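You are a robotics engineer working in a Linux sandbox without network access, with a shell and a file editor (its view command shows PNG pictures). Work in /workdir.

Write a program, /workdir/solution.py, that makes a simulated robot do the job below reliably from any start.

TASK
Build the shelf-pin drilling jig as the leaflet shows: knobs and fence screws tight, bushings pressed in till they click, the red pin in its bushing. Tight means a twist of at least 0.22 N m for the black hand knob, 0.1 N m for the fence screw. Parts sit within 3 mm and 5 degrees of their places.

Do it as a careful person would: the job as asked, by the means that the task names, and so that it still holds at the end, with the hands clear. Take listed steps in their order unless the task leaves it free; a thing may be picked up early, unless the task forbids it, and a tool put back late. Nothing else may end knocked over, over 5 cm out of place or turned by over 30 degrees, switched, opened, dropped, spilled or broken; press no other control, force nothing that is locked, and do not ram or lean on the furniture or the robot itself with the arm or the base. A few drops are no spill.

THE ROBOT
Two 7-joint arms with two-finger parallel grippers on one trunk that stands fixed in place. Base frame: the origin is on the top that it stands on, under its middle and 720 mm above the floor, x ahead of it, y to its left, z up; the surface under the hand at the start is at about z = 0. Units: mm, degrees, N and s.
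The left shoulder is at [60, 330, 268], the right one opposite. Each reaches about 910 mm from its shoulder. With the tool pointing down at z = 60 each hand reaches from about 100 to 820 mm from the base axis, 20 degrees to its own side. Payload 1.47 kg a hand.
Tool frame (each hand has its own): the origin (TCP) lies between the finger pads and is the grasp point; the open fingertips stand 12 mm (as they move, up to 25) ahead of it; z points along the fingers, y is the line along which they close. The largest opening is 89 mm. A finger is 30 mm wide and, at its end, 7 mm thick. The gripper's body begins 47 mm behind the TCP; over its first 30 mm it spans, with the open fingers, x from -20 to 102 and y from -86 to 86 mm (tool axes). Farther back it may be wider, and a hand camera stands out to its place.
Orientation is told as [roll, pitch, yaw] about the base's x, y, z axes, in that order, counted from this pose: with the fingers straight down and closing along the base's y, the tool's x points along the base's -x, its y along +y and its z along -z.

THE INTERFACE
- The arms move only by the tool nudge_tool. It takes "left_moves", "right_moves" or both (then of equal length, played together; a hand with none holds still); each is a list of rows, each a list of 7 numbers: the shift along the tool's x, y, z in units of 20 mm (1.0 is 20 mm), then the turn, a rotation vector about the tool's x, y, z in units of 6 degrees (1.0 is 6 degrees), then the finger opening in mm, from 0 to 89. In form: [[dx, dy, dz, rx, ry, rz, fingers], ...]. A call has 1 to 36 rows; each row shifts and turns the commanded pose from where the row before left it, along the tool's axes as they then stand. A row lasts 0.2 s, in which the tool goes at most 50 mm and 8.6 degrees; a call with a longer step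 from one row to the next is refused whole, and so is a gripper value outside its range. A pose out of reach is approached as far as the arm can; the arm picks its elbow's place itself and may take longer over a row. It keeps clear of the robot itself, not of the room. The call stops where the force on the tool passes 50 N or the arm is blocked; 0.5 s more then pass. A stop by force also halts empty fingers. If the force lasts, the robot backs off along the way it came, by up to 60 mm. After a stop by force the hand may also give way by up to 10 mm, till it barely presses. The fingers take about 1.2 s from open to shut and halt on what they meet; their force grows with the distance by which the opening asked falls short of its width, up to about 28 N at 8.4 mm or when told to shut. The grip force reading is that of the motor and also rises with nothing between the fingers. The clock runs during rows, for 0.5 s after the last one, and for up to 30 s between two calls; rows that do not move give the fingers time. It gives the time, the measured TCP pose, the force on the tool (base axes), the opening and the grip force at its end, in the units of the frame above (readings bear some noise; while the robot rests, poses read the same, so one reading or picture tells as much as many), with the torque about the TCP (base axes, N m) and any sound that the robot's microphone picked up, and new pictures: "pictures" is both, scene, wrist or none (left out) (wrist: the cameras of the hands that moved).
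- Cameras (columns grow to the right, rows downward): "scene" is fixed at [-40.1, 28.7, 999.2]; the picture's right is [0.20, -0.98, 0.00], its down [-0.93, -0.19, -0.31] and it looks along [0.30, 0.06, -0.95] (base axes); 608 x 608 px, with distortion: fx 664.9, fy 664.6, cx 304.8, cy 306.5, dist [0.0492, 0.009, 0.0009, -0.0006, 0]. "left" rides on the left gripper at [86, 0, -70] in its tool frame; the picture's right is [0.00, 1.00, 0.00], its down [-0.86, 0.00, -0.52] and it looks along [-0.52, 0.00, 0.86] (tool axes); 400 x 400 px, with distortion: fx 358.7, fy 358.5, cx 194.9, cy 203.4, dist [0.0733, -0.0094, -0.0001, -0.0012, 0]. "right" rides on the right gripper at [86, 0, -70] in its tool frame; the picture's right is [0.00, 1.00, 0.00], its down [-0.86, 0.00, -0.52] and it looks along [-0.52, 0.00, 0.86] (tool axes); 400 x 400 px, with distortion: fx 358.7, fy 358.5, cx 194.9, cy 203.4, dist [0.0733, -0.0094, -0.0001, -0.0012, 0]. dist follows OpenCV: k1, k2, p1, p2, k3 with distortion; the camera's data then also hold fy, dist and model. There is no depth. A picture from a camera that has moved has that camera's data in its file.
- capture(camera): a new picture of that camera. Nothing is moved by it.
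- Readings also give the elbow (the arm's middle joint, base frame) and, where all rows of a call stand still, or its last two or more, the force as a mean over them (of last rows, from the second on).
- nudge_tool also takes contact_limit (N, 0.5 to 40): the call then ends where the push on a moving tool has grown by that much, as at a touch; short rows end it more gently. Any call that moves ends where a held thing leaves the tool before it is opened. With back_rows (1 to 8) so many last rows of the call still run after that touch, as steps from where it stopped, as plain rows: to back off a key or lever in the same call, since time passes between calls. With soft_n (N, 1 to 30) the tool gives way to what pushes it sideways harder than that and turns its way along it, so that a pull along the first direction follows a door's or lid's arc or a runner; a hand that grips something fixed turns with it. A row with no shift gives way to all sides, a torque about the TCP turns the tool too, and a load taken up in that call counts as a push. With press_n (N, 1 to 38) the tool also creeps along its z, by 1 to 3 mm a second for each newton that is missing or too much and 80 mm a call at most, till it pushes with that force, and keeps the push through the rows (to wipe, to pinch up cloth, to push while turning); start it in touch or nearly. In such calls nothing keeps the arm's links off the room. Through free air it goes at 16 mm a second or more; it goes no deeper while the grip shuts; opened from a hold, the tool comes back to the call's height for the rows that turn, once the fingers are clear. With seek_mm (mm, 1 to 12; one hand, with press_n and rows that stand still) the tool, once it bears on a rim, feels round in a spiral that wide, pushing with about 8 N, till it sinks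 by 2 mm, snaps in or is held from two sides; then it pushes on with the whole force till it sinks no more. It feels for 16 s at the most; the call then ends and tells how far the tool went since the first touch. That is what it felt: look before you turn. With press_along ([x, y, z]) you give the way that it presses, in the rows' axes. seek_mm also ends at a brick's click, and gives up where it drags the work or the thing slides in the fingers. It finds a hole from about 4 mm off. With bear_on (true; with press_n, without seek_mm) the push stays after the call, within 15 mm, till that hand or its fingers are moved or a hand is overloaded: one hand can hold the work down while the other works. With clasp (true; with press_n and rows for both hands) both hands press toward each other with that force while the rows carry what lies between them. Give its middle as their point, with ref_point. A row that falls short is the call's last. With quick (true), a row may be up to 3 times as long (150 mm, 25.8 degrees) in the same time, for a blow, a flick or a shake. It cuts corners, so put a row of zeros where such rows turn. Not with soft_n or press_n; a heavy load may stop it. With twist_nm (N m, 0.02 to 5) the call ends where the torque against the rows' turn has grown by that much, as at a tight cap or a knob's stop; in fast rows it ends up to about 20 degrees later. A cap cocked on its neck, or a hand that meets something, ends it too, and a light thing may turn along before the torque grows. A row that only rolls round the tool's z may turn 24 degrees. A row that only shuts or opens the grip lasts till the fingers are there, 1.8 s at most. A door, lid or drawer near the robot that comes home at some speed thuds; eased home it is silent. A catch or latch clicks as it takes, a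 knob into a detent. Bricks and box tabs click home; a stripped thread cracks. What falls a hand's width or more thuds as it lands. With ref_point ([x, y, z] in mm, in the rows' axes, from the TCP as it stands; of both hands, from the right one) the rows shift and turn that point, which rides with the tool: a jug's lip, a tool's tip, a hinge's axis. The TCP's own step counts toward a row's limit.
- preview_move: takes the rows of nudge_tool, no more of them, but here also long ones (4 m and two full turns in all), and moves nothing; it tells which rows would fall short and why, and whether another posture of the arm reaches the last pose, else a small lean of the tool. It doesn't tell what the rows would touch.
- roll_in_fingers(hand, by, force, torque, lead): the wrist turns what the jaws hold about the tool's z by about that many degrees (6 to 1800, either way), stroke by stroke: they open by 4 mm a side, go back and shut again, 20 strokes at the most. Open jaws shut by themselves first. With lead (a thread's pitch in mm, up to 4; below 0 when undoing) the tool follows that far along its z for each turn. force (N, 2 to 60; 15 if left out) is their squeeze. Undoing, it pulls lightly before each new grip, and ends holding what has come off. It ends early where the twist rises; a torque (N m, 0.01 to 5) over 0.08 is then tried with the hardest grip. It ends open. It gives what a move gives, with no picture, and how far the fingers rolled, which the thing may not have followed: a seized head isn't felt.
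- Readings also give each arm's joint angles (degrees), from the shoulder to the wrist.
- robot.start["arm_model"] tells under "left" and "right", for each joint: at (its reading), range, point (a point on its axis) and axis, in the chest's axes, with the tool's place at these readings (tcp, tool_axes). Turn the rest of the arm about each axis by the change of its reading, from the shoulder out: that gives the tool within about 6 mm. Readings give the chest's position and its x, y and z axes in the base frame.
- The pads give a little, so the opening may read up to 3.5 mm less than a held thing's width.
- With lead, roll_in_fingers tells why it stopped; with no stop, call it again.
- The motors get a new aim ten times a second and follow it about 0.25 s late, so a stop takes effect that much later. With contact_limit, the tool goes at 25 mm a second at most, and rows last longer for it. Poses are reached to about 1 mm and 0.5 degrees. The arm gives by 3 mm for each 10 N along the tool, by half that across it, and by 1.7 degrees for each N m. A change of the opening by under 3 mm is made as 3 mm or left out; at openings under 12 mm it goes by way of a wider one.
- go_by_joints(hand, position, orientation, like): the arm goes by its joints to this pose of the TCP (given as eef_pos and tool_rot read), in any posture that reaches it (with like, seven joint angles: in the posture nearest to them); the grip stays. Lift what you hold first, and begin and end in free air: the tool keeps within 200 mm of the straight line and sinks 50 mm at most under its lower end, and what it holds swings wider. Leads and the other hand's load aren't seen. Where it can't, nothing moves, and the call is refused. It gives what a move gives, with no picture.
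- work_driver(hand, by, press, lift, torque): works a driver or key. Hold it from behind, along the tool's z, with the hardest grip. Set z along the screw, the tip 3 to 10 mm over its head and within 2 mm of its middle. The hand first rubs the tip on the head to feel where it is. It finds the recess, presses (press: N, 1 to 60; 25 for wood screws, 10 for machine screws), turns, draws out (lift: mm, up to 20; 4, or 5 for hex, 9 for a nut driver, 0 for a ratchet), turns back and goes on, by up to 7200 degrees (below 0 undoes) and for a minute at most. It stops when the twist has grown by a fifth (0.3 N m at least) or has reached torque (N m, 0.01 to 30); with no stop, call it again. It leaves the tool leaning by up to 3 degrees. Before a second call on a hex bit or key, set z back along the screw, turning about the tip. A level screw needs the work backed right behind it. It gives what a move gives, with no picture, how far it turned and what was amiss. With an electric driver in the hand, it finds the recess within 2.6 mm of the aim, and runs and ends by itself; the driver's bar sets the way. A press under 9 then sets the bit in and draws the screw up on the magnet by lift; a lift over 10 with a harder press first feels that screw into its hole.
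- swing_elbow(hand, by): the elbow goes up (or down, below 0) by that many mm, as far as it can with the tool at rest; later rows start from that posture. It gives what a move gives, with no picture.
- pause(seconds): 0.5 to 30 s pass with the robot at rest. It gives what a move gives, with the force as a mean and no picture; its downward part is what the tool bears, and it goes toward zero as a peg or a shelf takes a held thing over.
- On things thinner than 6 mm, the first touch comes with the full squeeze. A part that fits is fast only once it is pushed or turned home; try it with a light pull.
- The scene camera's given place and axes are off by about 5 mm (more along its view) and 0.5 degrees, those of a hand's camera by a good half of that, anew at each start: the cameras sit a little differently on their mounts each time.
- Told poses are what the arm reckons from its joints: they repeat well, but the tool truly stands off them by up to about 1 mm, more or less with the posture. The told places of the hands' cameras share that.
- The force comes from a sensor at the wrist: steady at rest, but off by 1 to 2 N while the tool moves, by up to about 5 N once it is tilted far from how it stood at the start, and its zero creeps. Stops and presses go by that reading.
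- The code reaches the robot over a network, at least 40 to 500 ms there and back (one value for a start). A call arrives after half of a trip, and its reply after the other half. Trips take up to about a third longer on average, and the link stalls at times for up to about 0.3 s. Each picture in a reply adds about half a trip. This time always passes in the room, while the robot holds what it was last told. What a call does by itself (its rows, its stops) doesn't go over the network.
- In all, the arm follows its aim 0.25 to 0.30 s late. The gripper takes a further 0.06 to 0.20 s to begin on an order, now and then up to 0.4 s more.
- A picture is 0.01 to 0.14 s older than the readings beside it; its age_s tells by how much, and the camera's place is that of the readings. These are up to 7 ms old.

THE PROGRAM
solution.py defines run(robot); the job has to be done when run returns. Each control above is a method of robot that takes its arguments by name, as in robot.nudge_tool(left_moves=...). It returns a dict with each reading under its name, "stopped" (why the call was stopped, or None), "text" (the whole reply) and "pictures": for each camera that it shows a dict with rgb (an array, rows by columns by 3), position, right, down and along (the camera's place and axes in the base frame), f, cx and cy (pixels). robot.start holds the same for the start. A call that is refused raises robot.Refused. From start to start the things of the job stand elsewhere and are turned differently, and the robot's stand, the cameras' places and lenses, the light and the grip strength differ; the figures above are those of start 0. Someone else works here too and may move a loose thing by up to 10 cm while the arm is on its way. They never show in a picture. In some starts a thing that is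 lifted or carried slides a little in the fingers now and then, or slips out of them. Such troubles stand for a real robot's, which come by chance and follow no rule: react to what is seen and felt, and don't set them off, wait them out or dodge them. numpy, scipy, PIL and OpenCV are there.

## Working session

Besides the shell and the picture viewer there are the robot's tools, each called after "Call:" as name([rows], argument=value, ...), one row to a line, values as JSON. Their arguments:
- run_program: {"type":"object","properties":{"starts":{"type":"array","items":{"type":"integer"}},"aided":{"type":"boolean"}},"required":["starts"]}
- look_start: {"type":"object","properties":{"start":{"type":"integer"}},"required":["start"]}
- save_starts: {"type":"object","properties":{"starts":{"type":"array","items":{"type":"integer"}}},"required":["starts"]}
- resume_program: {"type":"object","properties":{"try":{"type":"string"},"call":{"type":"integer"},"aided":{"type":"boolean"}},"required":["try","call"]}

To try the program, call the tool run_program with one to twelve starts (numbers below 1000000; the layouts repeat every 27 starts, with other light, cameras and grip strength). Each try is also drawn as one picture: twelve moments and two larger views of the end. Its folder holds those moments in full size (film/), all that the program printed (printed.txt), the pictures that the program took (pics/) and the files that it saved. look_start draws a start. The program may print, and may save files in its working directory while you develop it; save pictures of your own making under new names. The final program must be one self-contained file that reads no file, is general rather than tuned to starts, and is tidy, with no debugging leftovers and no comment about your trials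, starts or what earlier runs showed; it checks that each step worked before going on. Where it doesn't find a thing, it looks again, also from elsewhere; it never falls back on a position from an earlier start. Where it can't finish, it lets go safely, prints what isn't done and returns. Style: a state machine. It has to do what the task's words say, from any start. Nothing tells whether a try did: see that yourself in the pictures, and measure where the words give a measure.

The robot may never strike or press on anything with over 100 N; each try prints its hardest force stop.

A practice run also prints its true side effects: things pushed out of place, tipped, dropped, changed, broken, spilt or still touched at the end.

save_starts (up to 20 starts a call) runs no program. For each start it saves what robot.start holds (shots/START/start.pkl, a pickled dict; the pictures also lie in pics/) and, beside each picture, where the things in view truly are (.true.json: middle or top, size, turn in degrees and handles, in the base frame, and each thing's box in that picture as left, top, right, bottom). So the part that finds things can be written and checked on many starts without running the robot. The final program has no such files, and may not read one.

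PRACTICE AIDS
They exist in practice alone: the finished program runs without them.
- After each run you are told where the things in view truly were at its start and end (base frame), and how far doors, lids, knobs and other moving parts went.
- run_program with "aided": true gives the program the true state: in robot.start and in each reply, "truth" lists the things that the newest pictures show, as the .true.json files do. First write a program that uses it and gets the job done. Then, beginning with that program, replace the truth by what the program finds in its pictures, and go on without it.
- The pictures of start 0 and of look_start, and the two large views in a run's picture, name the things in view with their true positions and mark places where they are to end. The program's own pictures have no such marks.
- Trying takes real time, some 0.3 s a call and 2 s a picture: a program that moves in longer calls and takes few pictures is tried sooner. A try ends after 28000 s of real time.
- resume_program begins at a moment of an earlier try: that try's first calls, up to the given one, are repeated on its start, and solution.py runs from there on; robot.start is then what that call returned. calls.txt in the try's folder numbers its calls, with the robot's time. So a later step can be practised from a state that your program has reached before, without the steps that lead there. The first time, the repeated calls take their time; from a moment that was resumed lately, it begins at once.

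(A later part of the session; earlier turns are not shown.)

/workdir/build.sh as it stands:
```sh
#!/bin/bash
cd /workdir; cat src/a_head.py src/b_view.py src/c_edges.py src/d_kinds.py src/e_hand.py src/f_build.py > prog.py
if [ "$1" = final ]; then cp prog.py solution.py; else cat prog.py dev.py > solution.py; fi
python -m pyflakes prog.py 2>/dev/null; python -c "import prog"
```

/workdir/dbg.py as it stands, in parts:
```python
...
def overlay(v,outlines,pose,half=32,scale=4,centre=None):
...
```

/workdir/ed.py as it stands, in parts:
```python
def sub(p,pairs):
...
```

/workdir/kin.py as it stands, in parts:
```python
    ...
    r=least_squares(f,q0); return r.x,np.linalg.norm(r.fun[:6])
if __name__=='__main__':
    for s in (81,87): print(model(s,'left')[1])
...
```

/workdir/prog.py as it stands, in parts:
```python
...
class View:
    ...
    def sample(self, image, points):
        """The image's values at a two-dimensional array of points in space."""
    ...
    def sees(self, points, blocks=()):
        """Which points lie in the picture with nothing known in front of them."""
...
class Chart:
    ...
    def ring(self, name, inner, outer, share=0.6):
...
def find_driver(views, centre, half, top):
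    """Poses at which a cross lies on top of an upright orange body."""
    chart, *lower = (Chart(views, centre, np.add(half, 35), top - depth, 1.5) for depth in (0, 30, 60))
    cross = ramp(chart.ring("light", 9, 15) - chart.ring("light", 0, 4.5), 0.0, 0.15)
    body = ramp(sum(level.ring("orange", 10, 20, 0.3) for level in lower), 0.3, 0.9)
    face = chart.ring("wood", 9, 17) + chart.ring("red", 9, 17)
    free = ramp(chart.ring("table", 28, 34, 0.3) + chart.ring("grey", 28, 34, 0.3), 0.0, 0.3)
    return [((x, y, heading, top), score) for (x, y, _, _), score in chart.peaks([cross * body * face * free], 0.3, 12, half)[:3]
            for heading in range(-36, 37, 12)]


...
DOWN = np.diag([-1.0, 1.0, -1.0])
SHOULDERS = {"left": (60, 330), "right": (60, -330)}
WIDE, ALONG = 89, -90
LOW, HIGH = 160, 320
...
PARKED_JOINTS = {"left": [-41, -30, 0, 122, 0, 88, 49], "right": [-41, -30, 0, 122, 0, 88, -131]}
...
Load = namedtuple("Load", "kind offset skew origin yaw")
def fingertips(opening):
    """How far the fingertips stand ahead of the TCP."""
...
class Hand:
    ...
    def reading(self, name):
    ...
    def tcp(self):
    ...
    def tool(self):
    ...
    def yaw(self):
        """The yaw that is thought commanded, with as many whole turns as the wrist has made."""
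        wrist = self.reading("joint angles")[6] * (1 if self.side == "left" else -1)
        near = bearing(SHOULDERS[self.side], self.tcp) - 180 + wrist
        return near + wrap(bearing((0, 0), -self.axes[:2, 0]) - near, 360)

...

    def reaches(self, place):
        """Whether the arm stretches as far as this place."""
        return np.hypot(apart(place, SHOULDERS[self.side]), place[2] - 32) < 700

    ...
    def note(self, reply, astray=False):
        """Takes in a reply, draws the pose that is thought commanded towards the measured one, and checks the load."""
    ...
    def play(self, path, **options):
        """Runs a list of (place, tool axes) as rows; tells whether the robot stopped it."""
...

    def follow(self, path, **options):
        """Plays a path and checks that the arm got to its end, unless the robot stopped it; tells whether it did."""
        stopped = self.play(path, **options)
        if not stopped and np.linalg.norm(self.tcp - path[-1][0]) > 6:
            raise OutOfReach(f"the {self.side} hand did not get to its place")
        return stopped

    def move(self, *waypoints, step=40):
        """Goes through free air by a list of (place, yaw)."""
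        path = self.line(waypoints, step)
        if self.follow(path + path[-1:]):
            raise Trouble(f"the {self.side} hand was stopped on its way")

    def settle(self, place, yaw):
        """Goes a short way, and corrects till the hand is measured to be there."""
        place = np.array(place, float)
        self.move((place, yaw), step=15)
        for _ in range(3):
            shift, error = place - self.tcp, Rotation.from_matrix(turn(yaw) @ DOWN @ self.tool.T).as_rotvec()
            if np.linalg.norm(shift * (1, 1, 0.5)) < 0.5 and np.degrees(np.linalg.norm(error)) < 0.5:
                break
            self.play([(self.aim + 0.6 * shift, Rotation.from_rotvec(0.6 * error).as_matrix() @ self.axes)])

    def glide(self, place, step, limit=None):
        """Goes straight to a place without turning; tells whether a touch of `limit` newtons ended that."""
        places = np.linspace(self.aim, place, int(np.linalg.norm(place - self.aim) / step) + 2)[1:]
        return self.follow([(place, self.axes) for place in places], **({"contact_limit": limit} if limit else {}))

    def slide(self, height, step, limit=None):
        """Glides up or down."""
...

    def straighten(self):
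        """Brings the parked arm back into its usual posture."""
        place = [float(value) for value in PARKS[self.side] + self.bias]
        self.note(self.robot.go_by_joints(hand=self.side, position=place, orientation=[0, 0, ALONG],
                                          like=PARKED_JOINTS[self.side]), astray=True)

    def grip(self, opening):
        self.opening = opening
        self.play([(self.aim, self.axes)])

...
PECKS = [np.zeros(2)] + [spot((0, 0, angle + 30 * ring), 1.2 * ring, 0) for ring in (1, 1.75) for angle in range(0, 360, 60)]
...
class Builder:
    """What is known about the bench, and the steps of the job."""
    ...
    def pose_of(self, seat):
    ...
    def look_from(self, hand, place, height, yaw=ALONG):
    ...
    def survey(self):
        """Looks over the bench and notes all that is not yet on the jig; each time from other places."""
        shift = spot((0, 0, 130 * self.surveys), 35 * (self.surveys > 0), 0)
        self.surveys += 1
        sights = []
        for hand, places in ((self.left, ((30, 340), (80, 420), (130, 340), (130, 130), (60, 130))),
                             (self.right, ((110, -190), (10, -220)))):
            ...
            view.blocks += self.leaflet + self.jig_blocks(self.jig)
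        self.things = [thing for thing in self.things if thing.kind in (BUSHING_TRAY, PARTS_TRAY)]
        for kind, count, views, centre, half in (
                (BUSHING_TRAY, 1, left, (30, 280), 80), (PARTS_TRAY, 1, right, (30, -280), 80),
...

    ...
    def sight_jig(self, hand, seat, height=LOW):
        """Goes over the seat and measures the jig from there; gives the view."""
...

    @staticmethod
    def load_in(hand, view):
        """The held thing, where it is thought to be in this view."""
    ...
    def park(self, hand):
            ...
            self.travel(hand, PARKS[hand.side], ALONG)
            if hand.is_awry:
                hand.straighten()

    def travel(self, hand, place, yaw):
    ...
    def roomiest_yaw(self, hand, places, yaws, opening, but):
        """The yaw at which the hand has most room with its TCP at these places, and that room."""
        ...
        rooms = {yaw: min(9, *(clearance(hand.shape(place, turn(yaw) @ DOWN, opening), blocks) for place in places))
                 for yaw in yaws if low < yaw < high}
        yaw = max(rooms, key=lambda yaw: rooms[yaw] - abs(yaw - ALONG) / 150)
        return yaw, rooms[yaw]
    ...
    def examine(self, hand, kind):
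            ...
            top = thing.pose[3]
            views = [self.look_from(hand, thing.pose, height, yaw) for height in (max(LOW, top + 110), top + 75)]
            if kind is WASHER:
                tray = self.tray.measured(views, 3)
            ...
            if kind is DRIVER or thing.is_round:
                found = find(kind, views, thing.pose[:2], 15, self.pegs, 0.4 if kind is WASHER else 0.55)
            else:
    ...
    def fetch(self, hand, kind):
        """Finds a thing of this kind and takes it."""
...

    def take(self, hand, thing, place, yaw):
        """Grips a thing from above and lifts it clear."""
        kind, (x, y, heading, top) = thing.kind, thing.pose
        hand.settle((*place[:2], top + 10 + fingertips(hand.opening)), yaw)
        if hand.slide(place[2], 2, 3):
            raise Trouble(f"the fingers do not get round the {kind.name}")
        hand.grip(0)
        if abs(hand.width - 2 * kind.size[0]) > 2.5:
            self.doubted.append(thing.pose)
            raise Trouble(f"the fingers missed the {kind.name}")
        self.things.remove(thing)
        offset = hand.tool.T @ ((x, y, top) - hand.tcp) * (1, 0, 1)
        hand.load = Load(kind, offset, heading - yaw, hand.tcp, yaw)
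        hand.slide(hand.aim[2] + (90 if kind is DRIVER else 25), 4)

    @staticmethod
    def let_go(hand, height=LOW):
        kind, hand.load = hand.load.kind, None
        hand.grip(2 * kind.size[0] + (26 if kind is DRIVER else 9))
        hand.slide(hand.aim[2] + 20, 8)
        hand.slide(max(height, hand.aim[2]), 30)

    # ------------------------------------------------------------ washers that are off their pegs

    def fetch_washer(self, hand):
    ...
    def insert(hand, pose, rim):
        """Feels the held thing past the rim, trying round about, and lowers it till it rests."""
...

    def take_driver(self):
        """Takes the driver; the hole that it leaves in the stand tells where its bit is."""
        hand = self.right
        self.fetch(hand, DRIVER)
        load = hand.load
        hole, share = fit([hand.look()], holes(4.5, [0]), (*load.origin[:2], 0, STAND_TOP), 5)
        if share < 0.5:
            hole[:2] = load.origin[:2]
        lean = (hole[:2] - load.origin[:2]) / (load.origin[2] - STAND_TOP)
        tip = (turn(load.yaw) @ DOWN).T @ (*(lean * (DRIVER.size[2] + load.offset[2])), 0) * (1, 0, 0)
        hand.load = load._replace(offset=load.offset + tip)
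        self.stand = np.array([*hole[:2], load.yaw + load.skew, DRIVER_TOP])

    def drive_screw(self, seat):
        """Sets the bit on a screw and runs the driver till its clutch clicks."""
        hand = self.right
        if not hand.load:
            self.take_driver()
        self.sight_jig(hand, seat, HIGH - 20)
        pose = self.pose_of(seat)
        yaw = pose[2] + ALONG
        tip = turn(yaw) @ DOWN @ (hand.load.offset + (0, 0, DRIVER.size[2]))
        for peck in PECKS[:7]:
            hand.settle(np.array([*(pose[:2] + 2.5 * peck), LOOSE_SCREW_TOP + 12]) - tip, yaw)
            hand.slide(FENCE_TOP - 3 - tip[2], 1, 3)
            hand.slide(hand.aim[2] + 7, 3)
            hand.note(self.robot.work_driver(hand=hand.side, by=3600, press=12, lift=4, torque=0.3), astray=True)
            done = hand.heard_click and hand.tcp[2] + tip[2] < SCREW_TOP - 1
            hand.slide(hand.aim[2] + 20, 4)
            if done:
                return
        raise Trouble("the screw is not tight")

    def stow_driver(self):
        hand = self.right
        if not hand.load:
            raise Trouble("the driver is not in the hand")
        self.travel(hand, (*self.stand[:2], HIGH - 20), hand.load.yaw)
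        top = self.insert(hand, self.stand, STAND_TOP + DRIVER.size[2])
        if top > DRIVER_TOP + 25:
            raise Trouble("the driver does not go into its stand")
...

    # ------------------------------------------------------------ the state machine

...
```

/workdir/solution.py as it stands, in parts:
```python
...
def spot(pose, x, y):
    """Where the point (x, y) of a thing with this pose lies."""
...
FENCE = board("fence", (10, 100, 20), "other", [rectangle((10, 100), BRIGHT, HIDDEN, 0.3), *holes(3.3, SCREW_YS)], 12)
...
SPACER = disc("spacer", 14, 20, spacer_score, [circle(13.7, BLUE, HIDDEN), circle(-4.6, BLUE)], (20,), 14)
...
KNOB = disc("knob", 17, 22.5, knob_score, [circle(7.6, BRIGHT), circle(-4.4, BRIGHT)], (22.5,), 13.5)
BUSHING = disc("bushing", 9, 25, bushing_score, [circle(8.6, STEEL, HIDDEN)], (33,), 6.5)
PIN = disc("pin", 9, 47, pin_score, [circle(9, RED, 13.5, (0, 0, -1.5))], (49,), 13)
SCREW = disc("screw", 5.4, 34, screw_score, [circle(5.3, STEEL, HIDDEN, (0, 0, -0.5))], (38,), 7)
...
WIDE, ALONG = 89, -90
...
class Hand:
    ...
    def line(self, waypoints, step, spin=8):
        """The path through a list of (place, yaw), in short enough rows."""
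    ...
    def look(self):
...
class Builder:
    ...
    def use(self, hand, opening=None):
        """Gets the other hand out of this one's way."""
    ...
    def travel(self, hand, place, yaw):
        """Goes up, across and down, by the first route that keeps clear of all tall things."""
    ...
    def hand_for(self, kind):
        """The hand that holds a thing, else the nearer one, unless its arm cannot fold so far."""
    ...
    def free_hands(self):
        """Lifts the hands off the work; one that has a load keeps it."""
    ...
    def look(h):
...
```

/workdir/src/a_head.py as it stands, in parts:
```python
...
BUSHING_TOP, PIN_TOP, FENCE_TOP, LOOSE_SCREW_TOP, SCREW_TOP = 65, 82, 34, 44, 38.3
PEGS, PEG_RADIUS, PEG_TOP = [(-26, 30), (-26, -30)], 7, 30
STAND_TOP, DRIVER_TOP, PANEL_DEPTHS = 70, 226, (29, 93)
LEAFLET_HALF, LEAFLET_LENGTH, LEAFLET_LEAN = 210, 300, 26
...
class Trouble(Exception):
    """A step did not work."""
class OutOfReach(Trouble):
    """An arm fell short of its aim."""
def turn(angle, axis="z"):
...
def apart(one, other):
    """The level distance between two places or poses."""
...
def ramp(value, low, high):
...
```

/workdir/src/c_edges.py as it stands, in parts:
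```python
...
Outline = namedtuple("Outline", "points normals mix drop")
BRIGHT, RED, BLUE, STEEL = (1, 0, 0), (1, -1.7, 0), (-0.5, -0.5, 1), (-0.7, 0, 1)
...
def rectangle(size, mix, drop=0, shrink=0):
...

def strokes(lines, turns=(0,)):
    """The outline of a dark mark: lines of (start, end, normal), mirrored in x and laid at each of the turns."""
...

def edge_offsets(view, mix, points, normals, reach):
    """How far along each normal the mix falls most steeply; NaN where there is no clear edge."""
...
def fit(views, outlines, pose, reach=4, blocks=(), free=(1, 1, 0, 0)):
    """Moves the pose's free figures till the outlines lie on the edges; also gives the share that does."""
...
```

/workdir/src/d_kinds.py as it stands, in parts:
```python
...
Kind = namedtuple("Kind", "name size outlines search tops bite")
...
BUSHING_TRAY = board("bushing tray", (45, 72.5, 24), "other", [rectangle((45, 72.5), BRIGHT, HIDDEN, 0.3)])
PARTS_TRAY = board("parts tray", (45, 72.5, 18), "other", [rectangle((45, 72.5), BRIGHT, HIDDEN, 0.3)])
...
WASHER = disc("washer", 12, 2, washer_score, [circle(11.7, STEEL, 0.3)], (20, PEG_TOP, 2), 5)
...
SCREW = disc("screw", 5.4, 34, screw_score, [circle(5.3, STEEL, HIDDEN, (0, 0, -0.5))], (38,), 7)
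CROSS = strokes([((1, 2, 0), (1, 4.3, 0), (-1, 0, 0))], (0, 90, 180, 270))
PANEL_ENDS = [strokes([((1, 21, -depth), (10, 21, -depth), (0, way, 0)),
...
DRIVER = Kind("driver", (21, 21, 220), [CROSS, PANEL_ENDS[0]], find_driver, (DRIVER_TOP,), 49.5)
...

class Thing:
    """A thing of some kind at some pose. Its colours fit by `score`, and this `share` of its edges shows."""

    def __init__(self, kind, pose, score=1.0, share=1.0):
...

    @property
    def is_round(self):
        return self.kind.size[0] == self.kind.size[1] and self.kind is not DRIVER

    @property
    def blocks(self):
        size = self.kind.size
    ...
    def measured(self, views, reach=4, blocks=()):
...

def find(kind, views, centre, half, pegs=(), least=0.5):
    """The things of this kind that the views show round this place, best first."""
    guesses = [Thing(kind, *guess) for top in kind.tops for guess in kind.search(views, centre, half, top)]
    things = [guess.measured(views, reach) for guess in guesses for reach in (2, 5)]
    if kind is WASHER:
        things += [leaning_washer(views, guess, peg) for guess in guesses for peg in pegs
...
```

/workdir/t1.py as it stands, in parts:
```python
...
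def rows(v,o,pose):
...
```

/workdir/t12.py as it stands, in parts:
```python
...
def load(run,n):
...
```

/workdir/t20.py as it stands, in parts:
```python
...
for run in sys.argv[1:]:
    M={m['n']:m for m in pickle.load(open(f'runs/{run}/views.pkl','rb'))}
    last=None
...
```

```bash
cd /workdir; cat > e4.py <<'EOF'
from ed import sub
sub('c_edges.py',[(('def strokes(','def edge_offsets('),'''def panel_end(depth, way):
    """The upper (way 1) or the lower (way -1) end of the black panel on the driver's side."""
    points = [(x, 21, -depth) for x in range(-10, 11, 2)] + [(x, 21, -depth - way * z) for x in (-13, 13) for z in range(3, 16, 3)]
    normals = [(0, way, 0)] * 11 + [(1, 0, 0)] * 5 + [(-1, 0, 0)] * 5
    return Outline(np.array(points, float), np.array(normals, float), BRIGHT, 0)


''')])
sub('d_kinds.py',[(('CROSS = strokes','\n\nclass Thing'),'''DRIVER = Kind("driver", (21, 21, 220), [panel_end(PANEL_TOP, 1), panel_end(PANEL_FOOT, -1)], find_driver, (DRIVER_TOP,), 49.5)
STAND_OUTLINES = [rectangle((35, 52), BRIGHT)]
'''),
('''def find(kind, views, centre, half, pegs=(), least=0.5):
    """The things of this kind that the views show round this place, best first."""
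    guesses = [Thing(kind, *guess) for top in kind.tops for guess in kind.search(views, centre, half, top)]
    things = [guess.measured(views, reach) for guess in guesses for reach in (2, 5)]
''','''def find(kind, views, centre, half, pegs=(), least=0.5, hints=()):
    """The things of this kind that the views show round this place, best first."""
    guesses = [Thing(kind, *guess) for top in kind.tops for guess in kind.search(views, centre, half, top)]
    things = [guess.measured(views, reach) for guess in (*guesses, *hints) for reach in (2, 5)]
''')])
sub('a_head.py',[('STAND_TOP, DRIVER_TOP, PANEL_DEPTHS = 70, 226, (29, 93)','STAND_TOP, DRIVER_TOP, PANEL_TOP, PANEL_FOOT = 70, 226, 29.4, 93.7')])
sub('b_view.py',[('''    cross = ramp(chart.ring("light", 9, 15) - chart.ring("light", 0, 4.5), 0.0, 0.15)
''','''    contrast = chart.ring("light", 9, 15) - chart.ring("light", 0, 4.5)
    cross = 0.9 * ramp(contrast, 0.0, 0.15) + 0.1 * ramp(contrast, 0.15, 1)
''')])
sub('e_hand.py',[
(('''    @property
    def is_awry''','    def reaches('),'''    @property
    def joints(self):
        return self.reading("joint angles")

'''),
('wrist = self.reading("joint angles")[6] *','wrist = self.joints[6] *'),
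(('    def follow(self','    def move(self'),'''    def follow(self, path, **options):
        """Plays a path till the arm gets to its end or the robot stops it; tells whether it did that."""
        end, axes = path[-1]
        for _ in range(3):
            if self.play(path, **options):
                return True
            gap, path = np.linalg.norm(self.tcp - end), path[-1:]
            if gap < 6:
                return False
            if gap > 40 or np.degrees(Rotation.from_matrix(axes.T @ self.axes).magnitude()) > 8:
                break
        raise OutOfReach(f"the {self.side} hand did not get to its place")

'''),
(('    def settle(self','    def glide('),'''    def settle(self, place, yaw):
        """Goes a short way, and corrects till the hand and the foot of its load are measured to be there."""
        place, foot = np.array(place, float), (0, 0, -max(60, self.load.kind.size[2] if self.load else 0))
        self.move((place, yaw), step=15)
        for _ in range(4):
            shift, error = place - self.tcp, Rotation.from_matrix(turn(yaw) @ DOWN @ self.tool.T).as_rotvec()
            worst = max(np.linalg.norm(shift * (1, 1, 0.5)), np.linalg.norm((shift + np.cross(error, foot))[:2]))
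            if worst < 0.5 and np.degrees(np.linalg.norm(error)) < 0.5:
                break
            self.play([(self.aim + 0.6 * shift, Rotation.from_rotvec(0.6 * error).as_matrix() @ self.axes)])

'''),
(('    def straighten(self','    def grip(self'),'''    def take_posture(self, joints):
        """Brings the arm into the posture nearest to these joint angles, with the tool where it is."""
        pose = {"position": self.reading("eef_pos").tolist(), "orientation": self.reading("tool_rot").tolist()}
        self.note(self.robot.go_by_joints(hand=self.side, like=[float(angle) for angle in joints], **pose), astray=True)

    def swing_out(self):
        """Swings the elbow outwards, so that the arm can fold further."""
        if self.joints[2] > -25:
            swing = -45 - self.joints[2]
            self.take_posture(self.joints + swing * np.array([-0.7, 0, 1, 0, 1, 0, -0.7]))

'''),
])
sub('f_build.py',[
('''            if hand.is_awry:
                hand.straighten()
''','''            if abs(hand.joints[2]) > 30:
                hand.take_posture(PARKED_JOINTS[hand.side])
'''),
('''        if hand.is_awry:
            self.park(hand)
''','''        if abs(hand.joints[2]) > 80:
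            self.park(hand)
'''),
('''            views = [self.look_from(hand, thing.pose, height, yaw) for height in (max(LOW, top + 110), top + 75)]
''','''            views = [self.look_from(hand, thing.pose, max(LOW, top + 110), yaw)]
            if apart(thing.pose, SHOULDERS[hand.side]) < 215:
                hand.swing_out()
            views.append(self.look_from(hand, thing.pose, top + 75, yaw))
'''),
('found = find(kind, views, thing.pose[:2], 15, self.pegs, 0.4 if kind is WASHER else 0.55)','found = find(kind, views, thing.pose[:2], 15, self.pegs, 0.42, [thing])'),
(('    def take(self, hand, thing, place, yaw):','    @staticmethod\n    def let_go'),'''    def take(self, hand, thing, place, yaw):
        """Grips a thing from above and lifts it clear."""
        kind, (x, y, heading, top) = thing.kind, thing.pose
        if self.roomiest_yaw(hand, [place], [yaw], hand.opening, [thing, *self.trays])[1] < 2:
            hand.opening = 2 * kind.size[0] + 6
        hand.settle((*place[:2], top + 10 + fingertips(hand.opening)), yaw)
        if hand.slide(place[2], 2, 3):
            raise Trouble(f"the fingers do not get round the {kind.name}")
        hand.grip(0)
        if abs(hand.width - 2 * kind.size[0]) > 2.5:
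            self.doubted.append(thing.pose)
            raise Trouble(f"the fingers missed the {kind.name}")
        self.things.remove(thing)
        offset = hand.tool.T @ ((x, y, top) - hand.tcp) * (1, 0, 1)
        hand.load = Load(kind, offset, heading - yaw, hand.tcp, yaw)
        for _ in range(6):
            if not hand.slide(place[2] + (90 if kind is DRIVER else 25), 4, 12):
                return
            push = hand.reading("contact_force") * (1, 1, 0)
            hand.glide(hand.aim + push / max(np.linalg.norm(push), 1), 1)
        self.let_go(hand)
        raise Trouble(f"the {kind.name} does not come free")

'''),
('''        self.things = [thing for thing in self.things if thing.kind in (BUSHING_TRAY, PARTS_TRAY)]
''','''        self.things = self.trays
'''),
('''    @property
    def tray(self):''','''    @property
    def trays(self):
        return [thing for thing in self.things if thing.kind in (BUSHING_TRAY, PARTS_TRAY)]

    @property
    def tray(self):'''),
('''                 for yaw in yaws if low < yaw < high}
''','''                 for yaw in [yaw for yaw in yaws if low < yaw < high] or yaws}
'''),
(('    def take_driver(self):','    # ------------------------------------------------------------ the state machine'),'''    def take_driver(self):
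        if not self.right.load:
            self.fetch(self.right, DRIVER)
            self.stand = self.stand or self.right.load

    def sight_bit(self, view):
        """Takes the held driver to be where its bit is, which is in line with both ends of its panel."""
        hand = self.right
        pose = (*view.tcp[:2], *self.load_in(hand, view).pose[2:])
        (upper, one), (lower, other) = (fit([view], [end], pose, 4, free=(1, 1, 1, 0)) for end in DRIVER.outlines)
        if min(one, other) > 0.6:
            tip = lower + (lower - upper) * (DRIVER.size[2] - PANEL_FOOT) / (PANEL_FOOT - PANEL_TOP)
            x, y, _ = view.tool.T @ ((*tip[:2], pose[3] - DRIVER.size[2]) - view.tcp)
            hand.load = hand.load._replace(offset=np.array([x, y, hand.load.offset[2]]))

    def drive_screw(self, seat):
        """Sets the bit on a screw and runs the driver till its clutch clicks."""
        hand = self.right
        self.take_driver()
        for peck in PECKS[:7]:
            self.sight_bit(self.sight_jig(hand, seat, HIGH - 20))
            pose = self.pose_of(seat)
            yaw = pose[2] + ALONG
            tip = turn(yaw) @ DOWN @ (hand.load.offset + (0, 0, DRIVER.size[2]))
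            hand.settle(np.array([*(pose[:2] + 2 * peck), LOOSE_SCREW_TOP + 12]) - tip, yaw)
            hand.slide(FENCE_TOP - 3 - tip[2], 1, 3)
            hand.slide(hand.aim[2] + 7, 3)
            hand.note(self.robot.work_driver(hand=hand.side, by=3600, press=12, lift=4, torque=0.3), astray=True)
            done = hand.heard_click and hand.tcp[2] + tip[2] < SCREW_TOP - 1
            hand.slide(hand.aim[2] + 20, 4)
            if done:
                return
        raise Trouble("the screw is not tight")

    def stow_driver(self):
        """Puts the driver's bit back into the hole in the middle of its stand."""
        hand, taken = self.right, self.stand
        self.take_driver()
        view = self.look_from(hand, taken.origin, HIGH - 20, taken.yaw)
        self.sight_bit(view)
        stand, share = fit([view], STAND_OUTLINES, (*taken.origin[:2], taken.yaw + taken.skew, STAND_TOP), 8,
                           self.load_in(hand, view).blocks, (1, 1, 1, 0))
        if share < 0.5:
            raise Trouble("the driver's stand is not where it was")
        pose = np.array([*stand[:2], taken.yaw + taken.skew, DRIVER_TOP])
        if self.insert(hand, pose, STAND_TOP + DRIVER.size[2]) > DRIVER_TOP + 25:
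            raise Trouble("the driver does not go into its stand")
        self.let_go(hand, HIGH)
        self.things.append(Thing(DRIVER, pose))

'''),
])
EOF
python e4.py; ./build.sh; cat > t25.py <<'EOF'
import cv2,numpy as np,t12,pickle
from prog import *
class R: start={f'{s}_{k}':v for s in('left','right') for k,v in dict(eef_pos=[0,0,0],tool_rot=[0,0,0],gripper_width=80).items()}
b=Builder(R)
ims=[]
for run,ns in (('033_start88',(115,116,117)),('033_start81',(121,122,123)),('033_start83',(112,113,114)),('031_start77',(165,166,167))):
    row=[]
    for n in ns:
        v=t12.load(run,n); name,off,skew=v.meta['load']; b.right.load=Load(DRIVER,off,skew,None,None); b.sight_bit(v); o=b.right.load.offset; print(np.round(o,1),end=' ')
        ys,zs=np.meshgrid(np.arange(-20,20,0.2),np.arange(140,240,0.5))
        P=v.tcp+np.stack([0*ys+o[0],ys,zs],-1)@v.tool.T
        im=(np.clip(v.sample(v.rgb,P),0,1)**0.8*255).astype(np.uint8).copy()
        cv2.drawMarker(im,(int((o[1]+20)*5),int((o[2]+220-140)*2)),(255,0,0),cv2.MARKER_CROSS,9)
        row.append(im)
    ims.append(np.hstack(row)); print([np.round(t.pose,1) for t in find(DRIVER,[t12.load(run,ns[0]-k) for k in (1,2)],(402,-200),15)])
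cv2.imwrite('m1.png',np.vstack([np.hstack(ims[:2]),np.hstack(ims[2:])])[...,::-1])
EOF
python t25.py
```

```text
[  0.2   1.1 -24.2] [  0.3   1.4 -24.2] [ -8.2  -0.8 -24.2] [array([ 4.053e+02, -2.011e+02, -2.000e-01,  2.260e+02])]
[ -1.3   1.1 -24.8] [ -1.2   0.9 -24.8] [ -0.7   1.  -24.8] [array([ 4.033e+02, -2.025e+02, -2.000e-01,  2.260e+02])]
[ -0.9   2.5 -24.2] [ -1.3   2.5 -24.2] [ -3.8   0.5 -24.2] [array([ 4.045e+02, -2.023e+02, -2.000e-01,  2.260e+02])]
[ -1.4   2.3 -23.6] [ -2.1   2.7 -23.6] [ -3.1   1.4 -23.6] [array([ 4.037e+02, -2.011e+02,  2.000e-01,  2.260e+02])]
```

View /workdir/m1.png

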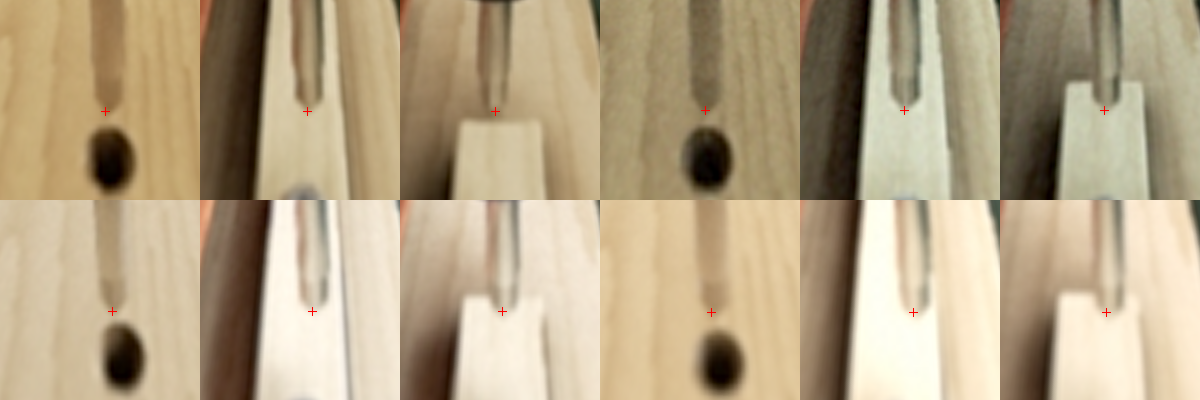

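```bash
cd /workdir; cat > x2.py <<'EOF'

# ---- practice experiment: let things go in mid-carry and photograph them
import json as _json
def _let_fall(b,hand,rng,goal):
    kind=hand.load.kind
    path=hand.line([((*hand.aim[:2],LOW),hand.yaw),((*goal,LOW),hand.yaw)],40)[:8]; k=rng.integers(0,min(4,len(path))); rows=[]
    for i,(place,axes) in enumerate(path+path[-1:]*2):
        rows.append([float(v) for v in (*(hand.axes.T@(place-hand.aim)/20),0,0,0,0 if i<k else 2*kind.size[0]+9)]); hand.aim=place
    hand.load=None; hand.opening=2*kind.size[0]+9
    hand.note(b.robot.nudge_tool(**{f"{hand.side}_moves":rows}),True)
def _xstates(b):
    A=_st0(b); K=list(A)[:5]; A={k:A[k] for k in K}; rng=np.random.default_rng(int(abs(b.left.reading('eef_pos')[0])*10))
    def rain():
        for kind in (SPACER,SPACER,KNOB,KNOB,BUSHING,BUSHING,BUSHING,BUSHING,PIN,SCREW,SCREW,WASHER,FENCE):
            try:
                hand=b.hand_for(kind); b.fetch(hand,kind); _let_fall(b,hand,rng,b.jig[:2])
            except Trouble as e: print(kind.name,e); b.free_hands()
    def shoot():
        seen={}
        def snap(hand,place,h,yaw=ALONG):
            try: b.travel(hand,(*place[:2],h),yaw)
            except Trouble: return
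            r=b.robot.capture(camera=hand.side); hand.look()
            for t in r.get('truth',[]):
                for k in [k for k in seen if k[0]==t['name'] and apart(k[1],t['centre'])<4]: del seen[k]
                seen[(t['name'],tuple(t['centre']))]=t
        for hand,places in ((b.left,((30,340),(80,420),(130,340),(130,130),(60,130),(-60,130))),(b.right,((110,-190),(10,-220),(-70,-150)))):
            b.use(hand,WIDE)
            for p in places: snap(hand,spot(b.bench,*p),HIGH)
        for t in list(seen.values()):
            if t.get('tilt',0)>8 and 'driver' not in t['name']:
                c=t['centre']; hand=b.left if c[1]>0 else b.right
                if apart(c,SHOULDERS[hand.side])>200:
                    b.use(hand,45); snap(hand,c,LOW); snap(hand,c,110)
        _json.dump(list(seen.values()),open('landed.json','w'))
    return {**A,'rain':rain,'shoot':shoot}
_st0=Builder.states; Builder.states=_xstates
EOF
./build.sh; cat x2.py >> solution.py; cat shots/81/pics/000_scene.true.json | head -c 700
```

```text
{"time_s": 0.0, "things": [{"name": "jig base", "centre": [270.0, 60.0, 37.0], "size": [292.0, 110.0, 74.0], "yaw": -90.0, "tilt": 0, "foot_top_z": [0.0, 74.0], "box": [233, 284, 419, 370]}, {"name": "guide bar", "centre": [373.0, 77.0, 9.0], "size": [286.0, 36.0, 18.0], "yaw": -91.0, "tilt": 0, "foot_top_z": [0.0, 18.0], "box": [239, 246, 410, 291]}, {"name": "jig fence", "centre": [446.0, 43.0, 10.0], "size": [200.0, 20.0, 20.0], "yaw": -82.0, "tilt": 0, "foot_top_z": [0.0, 20.0], "box": [290, 225, 407, 241]}, {"name": "jig spacer", "centre": [382.0, 282.0, 10.0], "size": [28.0, 28.0, 20.0], "yaw": -81.0, "tilt": 0, "foot_top_z": [0.0, 20.0], "box": [197, 240, 215, 260]}, {"name": "fender 
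```

Call:
run_program(starts=[108,119,124], aided=true)

```text
start 108: the program ran to its end; ended at 450 s after 253 calls; force stops 0; side effects: none; picture: runs/035_start108/film.png
truly, at the start (base frame, mm): jig base middle [270.0, 60.0, 37.0], turned -90.0 degrees; guide bar middle [373.0, 77.0, 9.0], turned -91.0 degrees; jig fence middle [446.0, 43.0, 10.0], turned -82.0 degrees; jig spacer middle [382.0, 282.0, 10.0], turned -81.0 degrees; fender washer middle [254.0, -165.0, 29.0], turned -90.0 degrees; jig spacer middle [350.0, 346.0, 10.0], turned -115.0 degrees; fender washer middle [254.0, -225.0, 29.0], turned -77.0 degrees; index pin middle [306.0, -245.0, 26.0], turned -90.0 degrees; drill bushing middle [254.0, 365.0, 21.0], turned -90.0 degrees; drill bushing middle [254.0, 315.0, 21.0], turned -90.0 degrees; drill bushing middle [254.0, 265.0, 21.0], turned -90.0 degrees; drill bushing middle [306.0, 365.0, 21.0], turned -90.0 degrees; drill bushing middle [306.0, 315.0, 21.0], turned -90.0 degrees; drill bushing middle [306.0, 265.0, 21.0], turned -90.0 degrees; black hand knob middle [444.0, 220.0, 11.0], turned -88.0 degrees; fence screw middle [306.0, -145.0, 21.0], turned -90.0 degrees
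truly, at the end (base frame, mm): jig base middle [270.0, 60.0, 37.0], turned -90.0 degrees; guide bar middle [373.0, 77.0, 9.0], turned -91.0 degrees; jig fence middle [442.0, 45.0, 10.0], turned -79.0 degrees; jig spacer middle [320.0, 220.0, 10.0], turned 161.0 degrees; fender washer middle [254.0, -165.0, 29.0], turned -90.0 degrees; jig spacer middle [343.0, 343.0, 14.0], turned -171.0 degrees; fender washer middle [257.0, -187.0, 19.0], turned -63.0 degrees; index pin middle [307.0, -245.0, 26.0], turned -94.0 degrees; drill bushing middle [254.0, 364.0, 21.0], turned -59.0 degrees; drill bushing middle [253.0, 315.0, 21.0], turned -90.0 degrees; drill bushing middle [254.0, 266.0, 21.0], turned -98.0 degrees; drill bushing middle [280.0, 293.0, 32.0], turned -118.0 degrees; drill bushing middle [290.0, 324.0, 32.0], turned -70.0 degrees; drill bushing middle [306.0, 265.0, 21.0], turned -90.0 degrees; black hand knob middle [443.0, 219.0, 11.0], turned -88.0 degrees; fence screw middle [364.0, -143.0, 4.0], turned -87.0 degrees
knob the fingers do not get round the knob
The jig is built.
calls 253 t 449.4 cpu 24

start 119: the program ran to its end; ended at 500 s after 279 calls; force stops 0; side effects: none; picture: runs/035_start119/film.png
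truly, at the start (base frame, mm): jig base middle [270.0, 60.0, 37.0], turned -90.0 degrees; guide bar middle [384.0, 47.0, 9.0], turned -91.0 degrees; jig fence middle [440.0, 77.0, 10.0], turned -92.0 degrees; jig spacer middle [365.0, 276.0, 10.0], turned -98.0 degrees; jig spacer middle [376.0, 334.0, 10.0], turned -87.0 degrees; index pin middle [306.0, -245.0, 26.0], turned -90.0 degrees; drill bushing middle [254.0, 365.0, 21.0], turned -90.0 degrees; drill bushing middle [254.0, 315.0, 21.0], turned -90.0 degrees; drill bushing middle [254.0, 265.0, 21.0], turned -90.0 degrees; drill bushing middle [306.0, 365.0, 21.0], turned -90.0 degrees; drill bushing middle [306.0, 315.0, 21.0], turned -90.0 degrees; drill bushing middle [306.0, 265.0, 21.0], turned -90.0 degrees; black hand knob middle [424.0, 230.0, 11.0], turned -106.0 degrees; fence screw middle [306.0, -145.0, 21.0], turned -90.0 degrees; black hand knob middle [425.0, 399.0, 11.0], turned -91.0 degrees; fence screw middle [306.0, -195.0, 21.0], turned -90.0 degrees
truly, at the end (base frame, mm): jig base middle [270.0, 60.0, 37.0], turned -90.0 degrees; guide bar middle [384.0, 47.0, 9.0], turned -91.0 degrees; jig fence middle [439.0, 76.0, 10.0], turned -92.0 degrees; jig spacer middle [385.0, 270.0, 14.0], turned -106.0 degrees; fender washer middle [254.0, -165.0, 29.0], turned -90.0 degrees; jig spacer middle [352.0, 330.0, 10.0], turned -77.0 degrees; fender washer middle [260.0, -222.0, 28.0], turned -88.0 degrees; index pin middle [306.0, -245.0, 26.0], turned -75.0 degrees; drill bushing middle [254.0, 365.0, 21.0], turned -90.0 degrees; drill bushing middle [266.0, 225.0, 8.0], turned -33.0 degrees; drill bushing middle [261.0, 262.0, 30.0], turned -92.0 degrees; drill bushing middle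 [306.0, 365.0, 21.0], turned -90.0 degrees; drill bushing middle [246.0, 314.0, 30.0], turned -77.0 degrees; drill bushing middle [291.0, 219.0, 13.0], turned 75.0 degrees; black hand knob middle [456.0, 279.0, 11.0], turned -1.0 degrees; fence screw middle [317.0, -103.0, 4.0], turned 70.0 degrees
The jig is built.
calls 279 t 498.8 cpu 24

start 124: the program ran to its end; ended at 413 s after 264 calls; force stops 0; side effects: none; picture: runs/035_start124/film.png
truly, at the start (base frame, mm): jig base middle [270.0, 60.0, 37.0], turned -90.0 degrees; guide bar middle [368.0, 70.0, 9.0], turned -92.0 degrees; jig fence middle [430.0, 29.0, 10.0], turned -88.0 degrees; jig spacer middle [370.0, 295.0, 10.0], turned -105.0 degrees; fender washer middle [254.0, -165.0, 29.0], turned -90.0 degrees; jig spacer middle [370.0, 383.0, 10.0], turned -69.0 degrees; fender washer middle [254.0, -225.0, 29.0], turned -90.0 degrees; index pin middle [306.0, -245.0, 26.0], turned -90.0 degrees; drill bushing middle [254.0, 365.0, 21.0], turned -90.0 degrees; drill bushing middle [254.0, 315.0, 21.0], turned -90.0 degrees; drill bushing middle [254.0, 265.0, 21.0], turned -90.0 degrees; drill bushing middle [306.0, 365.0, 21.0], turned -90.0 degrees; drill bushing middle [306.0, 315.0, 21.0], turned -90.0 degrees; drill bushing middle [306.0, 265.0, 21.0], turned -90.0 degrees; black hand knob middle [431.0, 247.0, 11.0], turned -100.0 degrees; fence screw middle [306.0, -145.0, 21.0], turned -90.0 degrees
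truly, at the end (base frame, mm): jig base middle [270.0, 60.0, 37.0], turned -90.0 degrees; guide bar middle [368.0, 70.0, 9.0], turned -92.0 degrees; jig fence middle [428.0, 30.0, 10.0], turned -90.0 degrees; jig spacer middle [370.0, 295.0, 10.0], turned -105.0 degrees; fender washer middle [254.0, -165.0, 29.0], turned -90.0 degrees; jig spacer middle [431.0, 372.0, 10.0], turned -68.0 degrees; fender washer middle [245.0, -251.0, 19.0], turned 60.0 degrees; index pin middle [177.0, -166.0, 9.0], turned -141.0 degrees; drill bushing middle [254.0, 365.0, 21.0], turned -90.0 degrees; drill bushing middle [270.0, 321.0, 32.0], turned 57.0 degrees; drill bushing middle [254.0, 265.0, 21.0], turned -90.0 degrees; drill bushing middle [306.0, 365.0, 21.0], turned -90.0 degrees; drill bushing middle [306.0, 315.0, 21.0], turned -90.0 degrees; drill bushing middle [264.0, 215.0, 8.0], turned 113.0 degrees; black hand knob middle [439.0, 267.0, 14.0], turned -61.0 degrees; fence screw middle [282.0, -64.0, 22.0], turned -139.0 degrees
spacer the fingers missed the spacer
spacer the spacer is not where it was
The jig is built.
calls 264 t 412.8 cpu 24
```

```bash
cd /workdir; python - <<'EOF'
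import json
for r in ('108','119','124'):
    print(r)
    for t in json.load(open(f'runs/035_start{r}/landed.json')):
        if t.get('tilt',0)>3 or 'driver' in t['name']: print('  ',t['name'],t['centre'],t['size'],t['yaw'],t['tilt'],t['foot_top_z'])
EOF
for r in 108 119 124; do sed -n '/== shoot/,$p' runs/035_start$r/trace.txt | grep look | awk '{printf $2" "}'; echo; done; grep -B4 -A2 "take.slide.*STOP" runs/035_start108/trace.txt | cut -c1-140; grep -h "take_posture" runs/035*/trace.txt | cut -c1-140 | head -8; grep -h -B7 "take.grip.* w 0.0\|take.grip.*w 2[0-4]\.. J.*xx" runs/035_start124/trace.txt | cut -c1-140 | head -12
```

```text
108
   jig spacer [343.0, 343.0, 14.0] [28.0, 28.0, 20.0] -171.0 90 [-5.0, 33.0]
   index pin [307.0, -245.0, 26.0] [18.0, 18.0, 47.0] -94.0 4 [1.0, 50.0]
   drill bushing [280.0, 293.0, 32.0] [18.0, 18.0, 25.0] -118.0 80 [18.0, 45.0]
   drill bushing [290.0, 324.0, 32.0] [18.0, 18.0, 25.0] -70.0 80 [18.0, 45.0]
   fence screw [364.0, -143.0, 4.0] [11.0, 11.0, 34.0] -87.0 84 [-5.0, 13.0]
119
   fender washer [260.0, -222.0, 28.0] [24.0, 24.0, 2.0] -88.0 54 [14.0, 42.0]
   jig spacer [385.0, 270.0, 14.0] [28.0, 28.0, 20.0] -106.0 90 [0.0, 28.0]
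   drill bushing [266.0, 225.0, 8.0] [18.0, 18.0, 25.0] -33.0 80 [-6.0, 21.0]
   drill bushing [261.0, 262.0, 30.0] [18.0, 18.0, 25.0] -92.0 62 [13.0, 46.0]
   drill bushing [246.0, 314.0, 30.0] [18.0, 18.0, 25.0] -77.0 90 [18.0, 41.0]
   drill bushing [291.0, 219.0, 13.0] [18.0, 18.0, 25.0] 75.0 180 [0.0, 25.0]
   black hand knob [456.0, 279.0, 11.0] [35.0, 34.0, 22.0] -1.0 180 [0.0, 23.0]
   fence screw [317.0, -103.0, 4.0] [11.0, 11.0, 34.0] 70.0 84 [-4.0, 12.0]
   black hand knob [363.0, 424.0, 11.0] [35.0, 34.0, 22.0] -108.0 180 [0.0, 23.0]
124
   fender washer [245.0, -251.0, 19.0] [24.0, 24.0, 2.0] 60.0 180 [18.0, 20.0]
   index pin [177.0, -166.0, 9.0] [18.0, 18.0, 47.0] -141.0 90 [-3.0, 21.0]
   drill bushing [270.0, 321.0, 32.0] [18.0, 18.0, 25.0] 57.0 80 [18.0, 45.0]
   drill bushing [264.0, 215.0, 8.0] [18.0, 18.0, 25.0] 113.0 80 [-6.0, 21.0]
   black hand knob [439.0, 267.0, 14.0] [35.0, 34.0, 22.0] -61.0 53 [-12.0, 40.0]
   fence screw [282.0, -64.0, 22.0] [11.0, 11.0, 34.0] -139.0 84 [13.0, 31.0]
48 50 52 54 56 58 60 62 64 66 68 70 72 74 76 78 80 
48 50 52 54 56 58 60 62 64 66 68 70 72 74 76 78 80 82 84 86 88 90 92 
48 50 52 54 56 58 60 62 64 66 68 70 72 74 76 78 80 82 84 86 88 
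#91 203 l take.settle [443.0 218.3 56.2] [0.0 -0.1 -89.8] F[-0.2 -0.7 2.3] Tz-0.02 w 45.6 J[-2 18 -3]  
#92 204 l take.settle [443.5 219.3 55.7] [0.0 -0.1 -89.9] F[-0.2 -0.8 2.5] Tz-0.02 w 45.9 J[-2 18 -3]  
#93 205 l take.settle [442.4 219.5 55.9] [0.1 -0.1 -90.4] F[-0.2 -0.5 1.6] Tz0.00 w 45.6 J[-2 18 -3]  
#94 206 l take.settle [443.1 219.0 54.6] [0.1 0.0 -89.8] F[0.1 -0.2 0.0] Tz-0.01 w 45.6 J[-2 18 -3]  
#95 208 l take.slide [443.3 218.3 47.9] [0.2 0.0 -89.9] F[0.0 -0.1 1.4] Tz0.00 w 45.6 J[-2 18 -4]  STOP stopped in row 6 (left hand): the fo
#96 209 l free_hands.grip [443.2 218.4 47.8] [0.1 0.0 -89.9] F[0.2 0.0 0.2] Tz0.00 w 55.5 J[-2 18 -4]  
#97 212 l free_hands.slide [443.4 218.1 160.0] [0.0 0.2 -89.9] F[-0.1 -0.1 -0.3] Tz0.00 w 55.5 J[-2 18 3]  
#37 100 r park.take_posture [299.5 -541.8 319.8] [0.1 0.3 -90.0] F[-0.3 0.1 0.0] Tz-0.01 w 24.0 J[-38 -3 -1]  
#100 217 l swing_out.take_posture [254.2 365.3 159.8] [0.1 0.0 -89.9] F[0.2 0.0 0.0] Tz0.00 w 28.8 J[24 -32 -31]  
#130 265 l swing_out.take_posture [254.9 264.8 160.3] [0.0 -0.2 -89.9] F[0.1 -0.1 -0.2] Tz0.00 w 30.0 J[53 -34 -31]  
#143 289 l park.take_posture [302.5 538.8 320.4] [-0.3 0.2 -89.8] F[0.0 -0.1 0.1] Tz-0.01 w 26.7 J[-42 1 0]  
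#190 371 r park.take_posture [299.6 -542.1 319.4] [0.1 -0.1 -89.9] F[0.0 0.1 0.1] Tz0.00 w 33.3 J[-38 -2 -1]  
#2 6 r park.take_posture [298.7 -539.8 319.9] [0.0 0.1 -90.0] F[0.0 0.0 0.2] Tz0.00 w 88.8 J[-38 -2 -1]  
#38 104 r park.take_posture [298.7 -542.0 320.0] [0.1 -0.1 -90.0] F[0.2 0.1 0.5] Tz0.01 w 23.6 J[-38 -3 -1]  
#108 233 l swing_out.take_posture [254.3 315.9 159.5] [0.1 -0.2 -89.7] F[0.0 -0.4 0.3] Tz0.01 w 29.2 J[38 -32 -31]  
   find spacer [21, 22] [371.1 383.4 0.0 20.0] 0.88*1.00
#59 139 l settle.move [370.5 383.1 53.5] [0.0 0.0 -89.9] F[0.1 -0.1 0.3] Tz0.00 w 38.8 J[-21 12 4]  
#60 140 l take.settle [371.2 384.6 54.7] [0.1 0.0 -89.9] F[0.0 -0.2 0.3] Tz0.00 w 38.8 J[-21 12 4]  
#61 141 l take.settle [371.1 384.5 54.6] [0.1 0.0 -89.9] F[0.3 0.1 0.2] Tz0.00 w 38.8 J[-21 12 4]  
#62 141 l take.settle [370.0 383.1 53.8] [0.0 0.0 -90.3] F[-0.2 0.0 -0.3] Tz0.00 w 38.8 J[-21 12 4]  
#63 142 l take.settle [371.0 384.6 54.5] [0.1 0.0 -89.9] F[0.1 -0.3 0.5] Tz0.00 w 38.8 J[-21 12 4]  
#64 145 l take.slide [371.0 384.3 31.3] [0.0 0.0 -89.9] F[-0.1 -0.1 0.4] Tz0.01 w 38.8 J[-21 12 2]  
#65 147 l take.grip [371.0 384.3 31.3] [0.0 0.0 -89.9] F[-0.2 0.0 0.2] Tz0.01 w 0.0 J[-21 12 2]  
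```

```bash
cd /workdir; sed -n '/^#95 /,/^#112 /p' runs/035_start108/trace.txt | grep -v 'settle\|look' | cut -c1-130 | head -12; cat > t26.py <<'EOF'
import cv2,numpy as np,t12,json,pickle,glob,camlib
from prog import *
def loadn(run,n):
    return t12.load(run,n)
CASES=[]
for r in ('108','119','124'):
    run=f'035_start{r}'; M=[m for m in pickle.load(open(f'runs/{run}/views.pkl','rb')) if m['state']=='shoot']
    for t in json.load(open(f'runs/{run}/landed.json')):
        if t.get('tilt',0)>8:
            CASES.append((run,t,[m['n'] for m in M if m['tcp'][2]>300],[m['n'] for m in M if m['tcp'][2]<300 and apart(m['tcp'],t['centre'])<5]))
if __name__=='__main__':
    import dbg
    ims=[]
    for run,t,far,near in CASES:
        c=np.array(t['centre']); V=[loadn(run,n) for n in far]; V=[v for v in V if v.sees(c[None])[0]]
        a=dbg.overlay(min(V,key=lambda v:np.linalg.norm(v.eye-c)),[],(*c[:2],0,c[2]),25,3.2)
        b=dbg.overlay(loadn(run,near[0]),[],(*c[:2],0,c[2]),50,1.6) if near else 0*a
        cv2.putText(b,f"{t['tilt']} {t['yaw']:.0f}",(2,12),0,0.45,(255,255,0)); ims.append(np.hstack([a,b]))
    ims+=[0*ims[0]]*(-len(ims)%4)
    cv2.imwrite('m1.png',np.vstack([np.hstack(ims[i:i+4]) for i in range(0,len(ims),4)])[...,::-1])
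EOF
python t26.py
```

```text
#95 208 l take.slide [443.3 218.3 47.9] [0.2 0.0 -89.9] F[0.0 -0.1 1.4] Tz0.00 w 45.6 J[-2 18 -4]  STOP stopped in row 6 (left han
#96 209 l free_hands.grip [443.2 218.4 47.8] [0.1 0.0 -89.9] F[0.2 0.0 0.2] Tz0.00 w 55.5 J[-2 18 -4]  
#97 212 l free_hands.slide [443.4 218.1 160.0] [0.0 0.2 -89.9] F[-0.1 -0.1 -0.3] Tz0.00 w 55.5 J[-2 18 3]  
#98 215 l travel.move [254.0 365.8 159.9] [-0.1 0.1 -89.9] F[0.2 -0.1 0.0] Tz0.00 w 28.8 J[-10 -0 -0]  
#100 217 l swing_out.take_posture [254.2 365.3 159.8] [0.1 0.0 -89.9] F[0.2 0.0 0.0] Tz0.00 w 28.8 J[24 -32 -31]  
#101 218 l travel.move [253.9 365.5 108.2] [-0.1 0.0 -89.9] F[0.1 0.0 0.3] Tz0.00 w 28.8 J[21 -40 -38]  
   find bushing [29, 30] [253.6 366.1 0.0 33.0] 0.89*1.00
#105 224 l take.slide [253.4 365.8 51.8] [-0.1 0.0 -89.9] F[0.3 -0.2 0.1] Tz0.00 w 28.8 J[20 -49 -49]  
#106 225 l take.grip [253.4 365.8 51.9] [-0.1 0.0 -89.9] F[0.2 -0.3 0.6] Tz0.00 w 18.0 J[20 -49 -49]  
#107 228 l take.slide [253.9 365.4 76.8] [-0.1 0.0 -89.9] F[0.1 -0.2 -0.4] Tz-0.01 w 18.0 J[20 -44 -43]  
#108 230 l rain._let_fall [263.9 174.5 159.4] [-0.2 0.1 -89.9] F[0.3 -0.1 -0.2] Tz-0.01 w 26.7 J[51 -14 -10]  
#109 232 l travel.move [307.0 315.1 159.5] [0.1 0.1 -90.0] F[0.0 -0.3 -0.3] Tz0.00 w 30.0 J[34 -30 -25]  
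```

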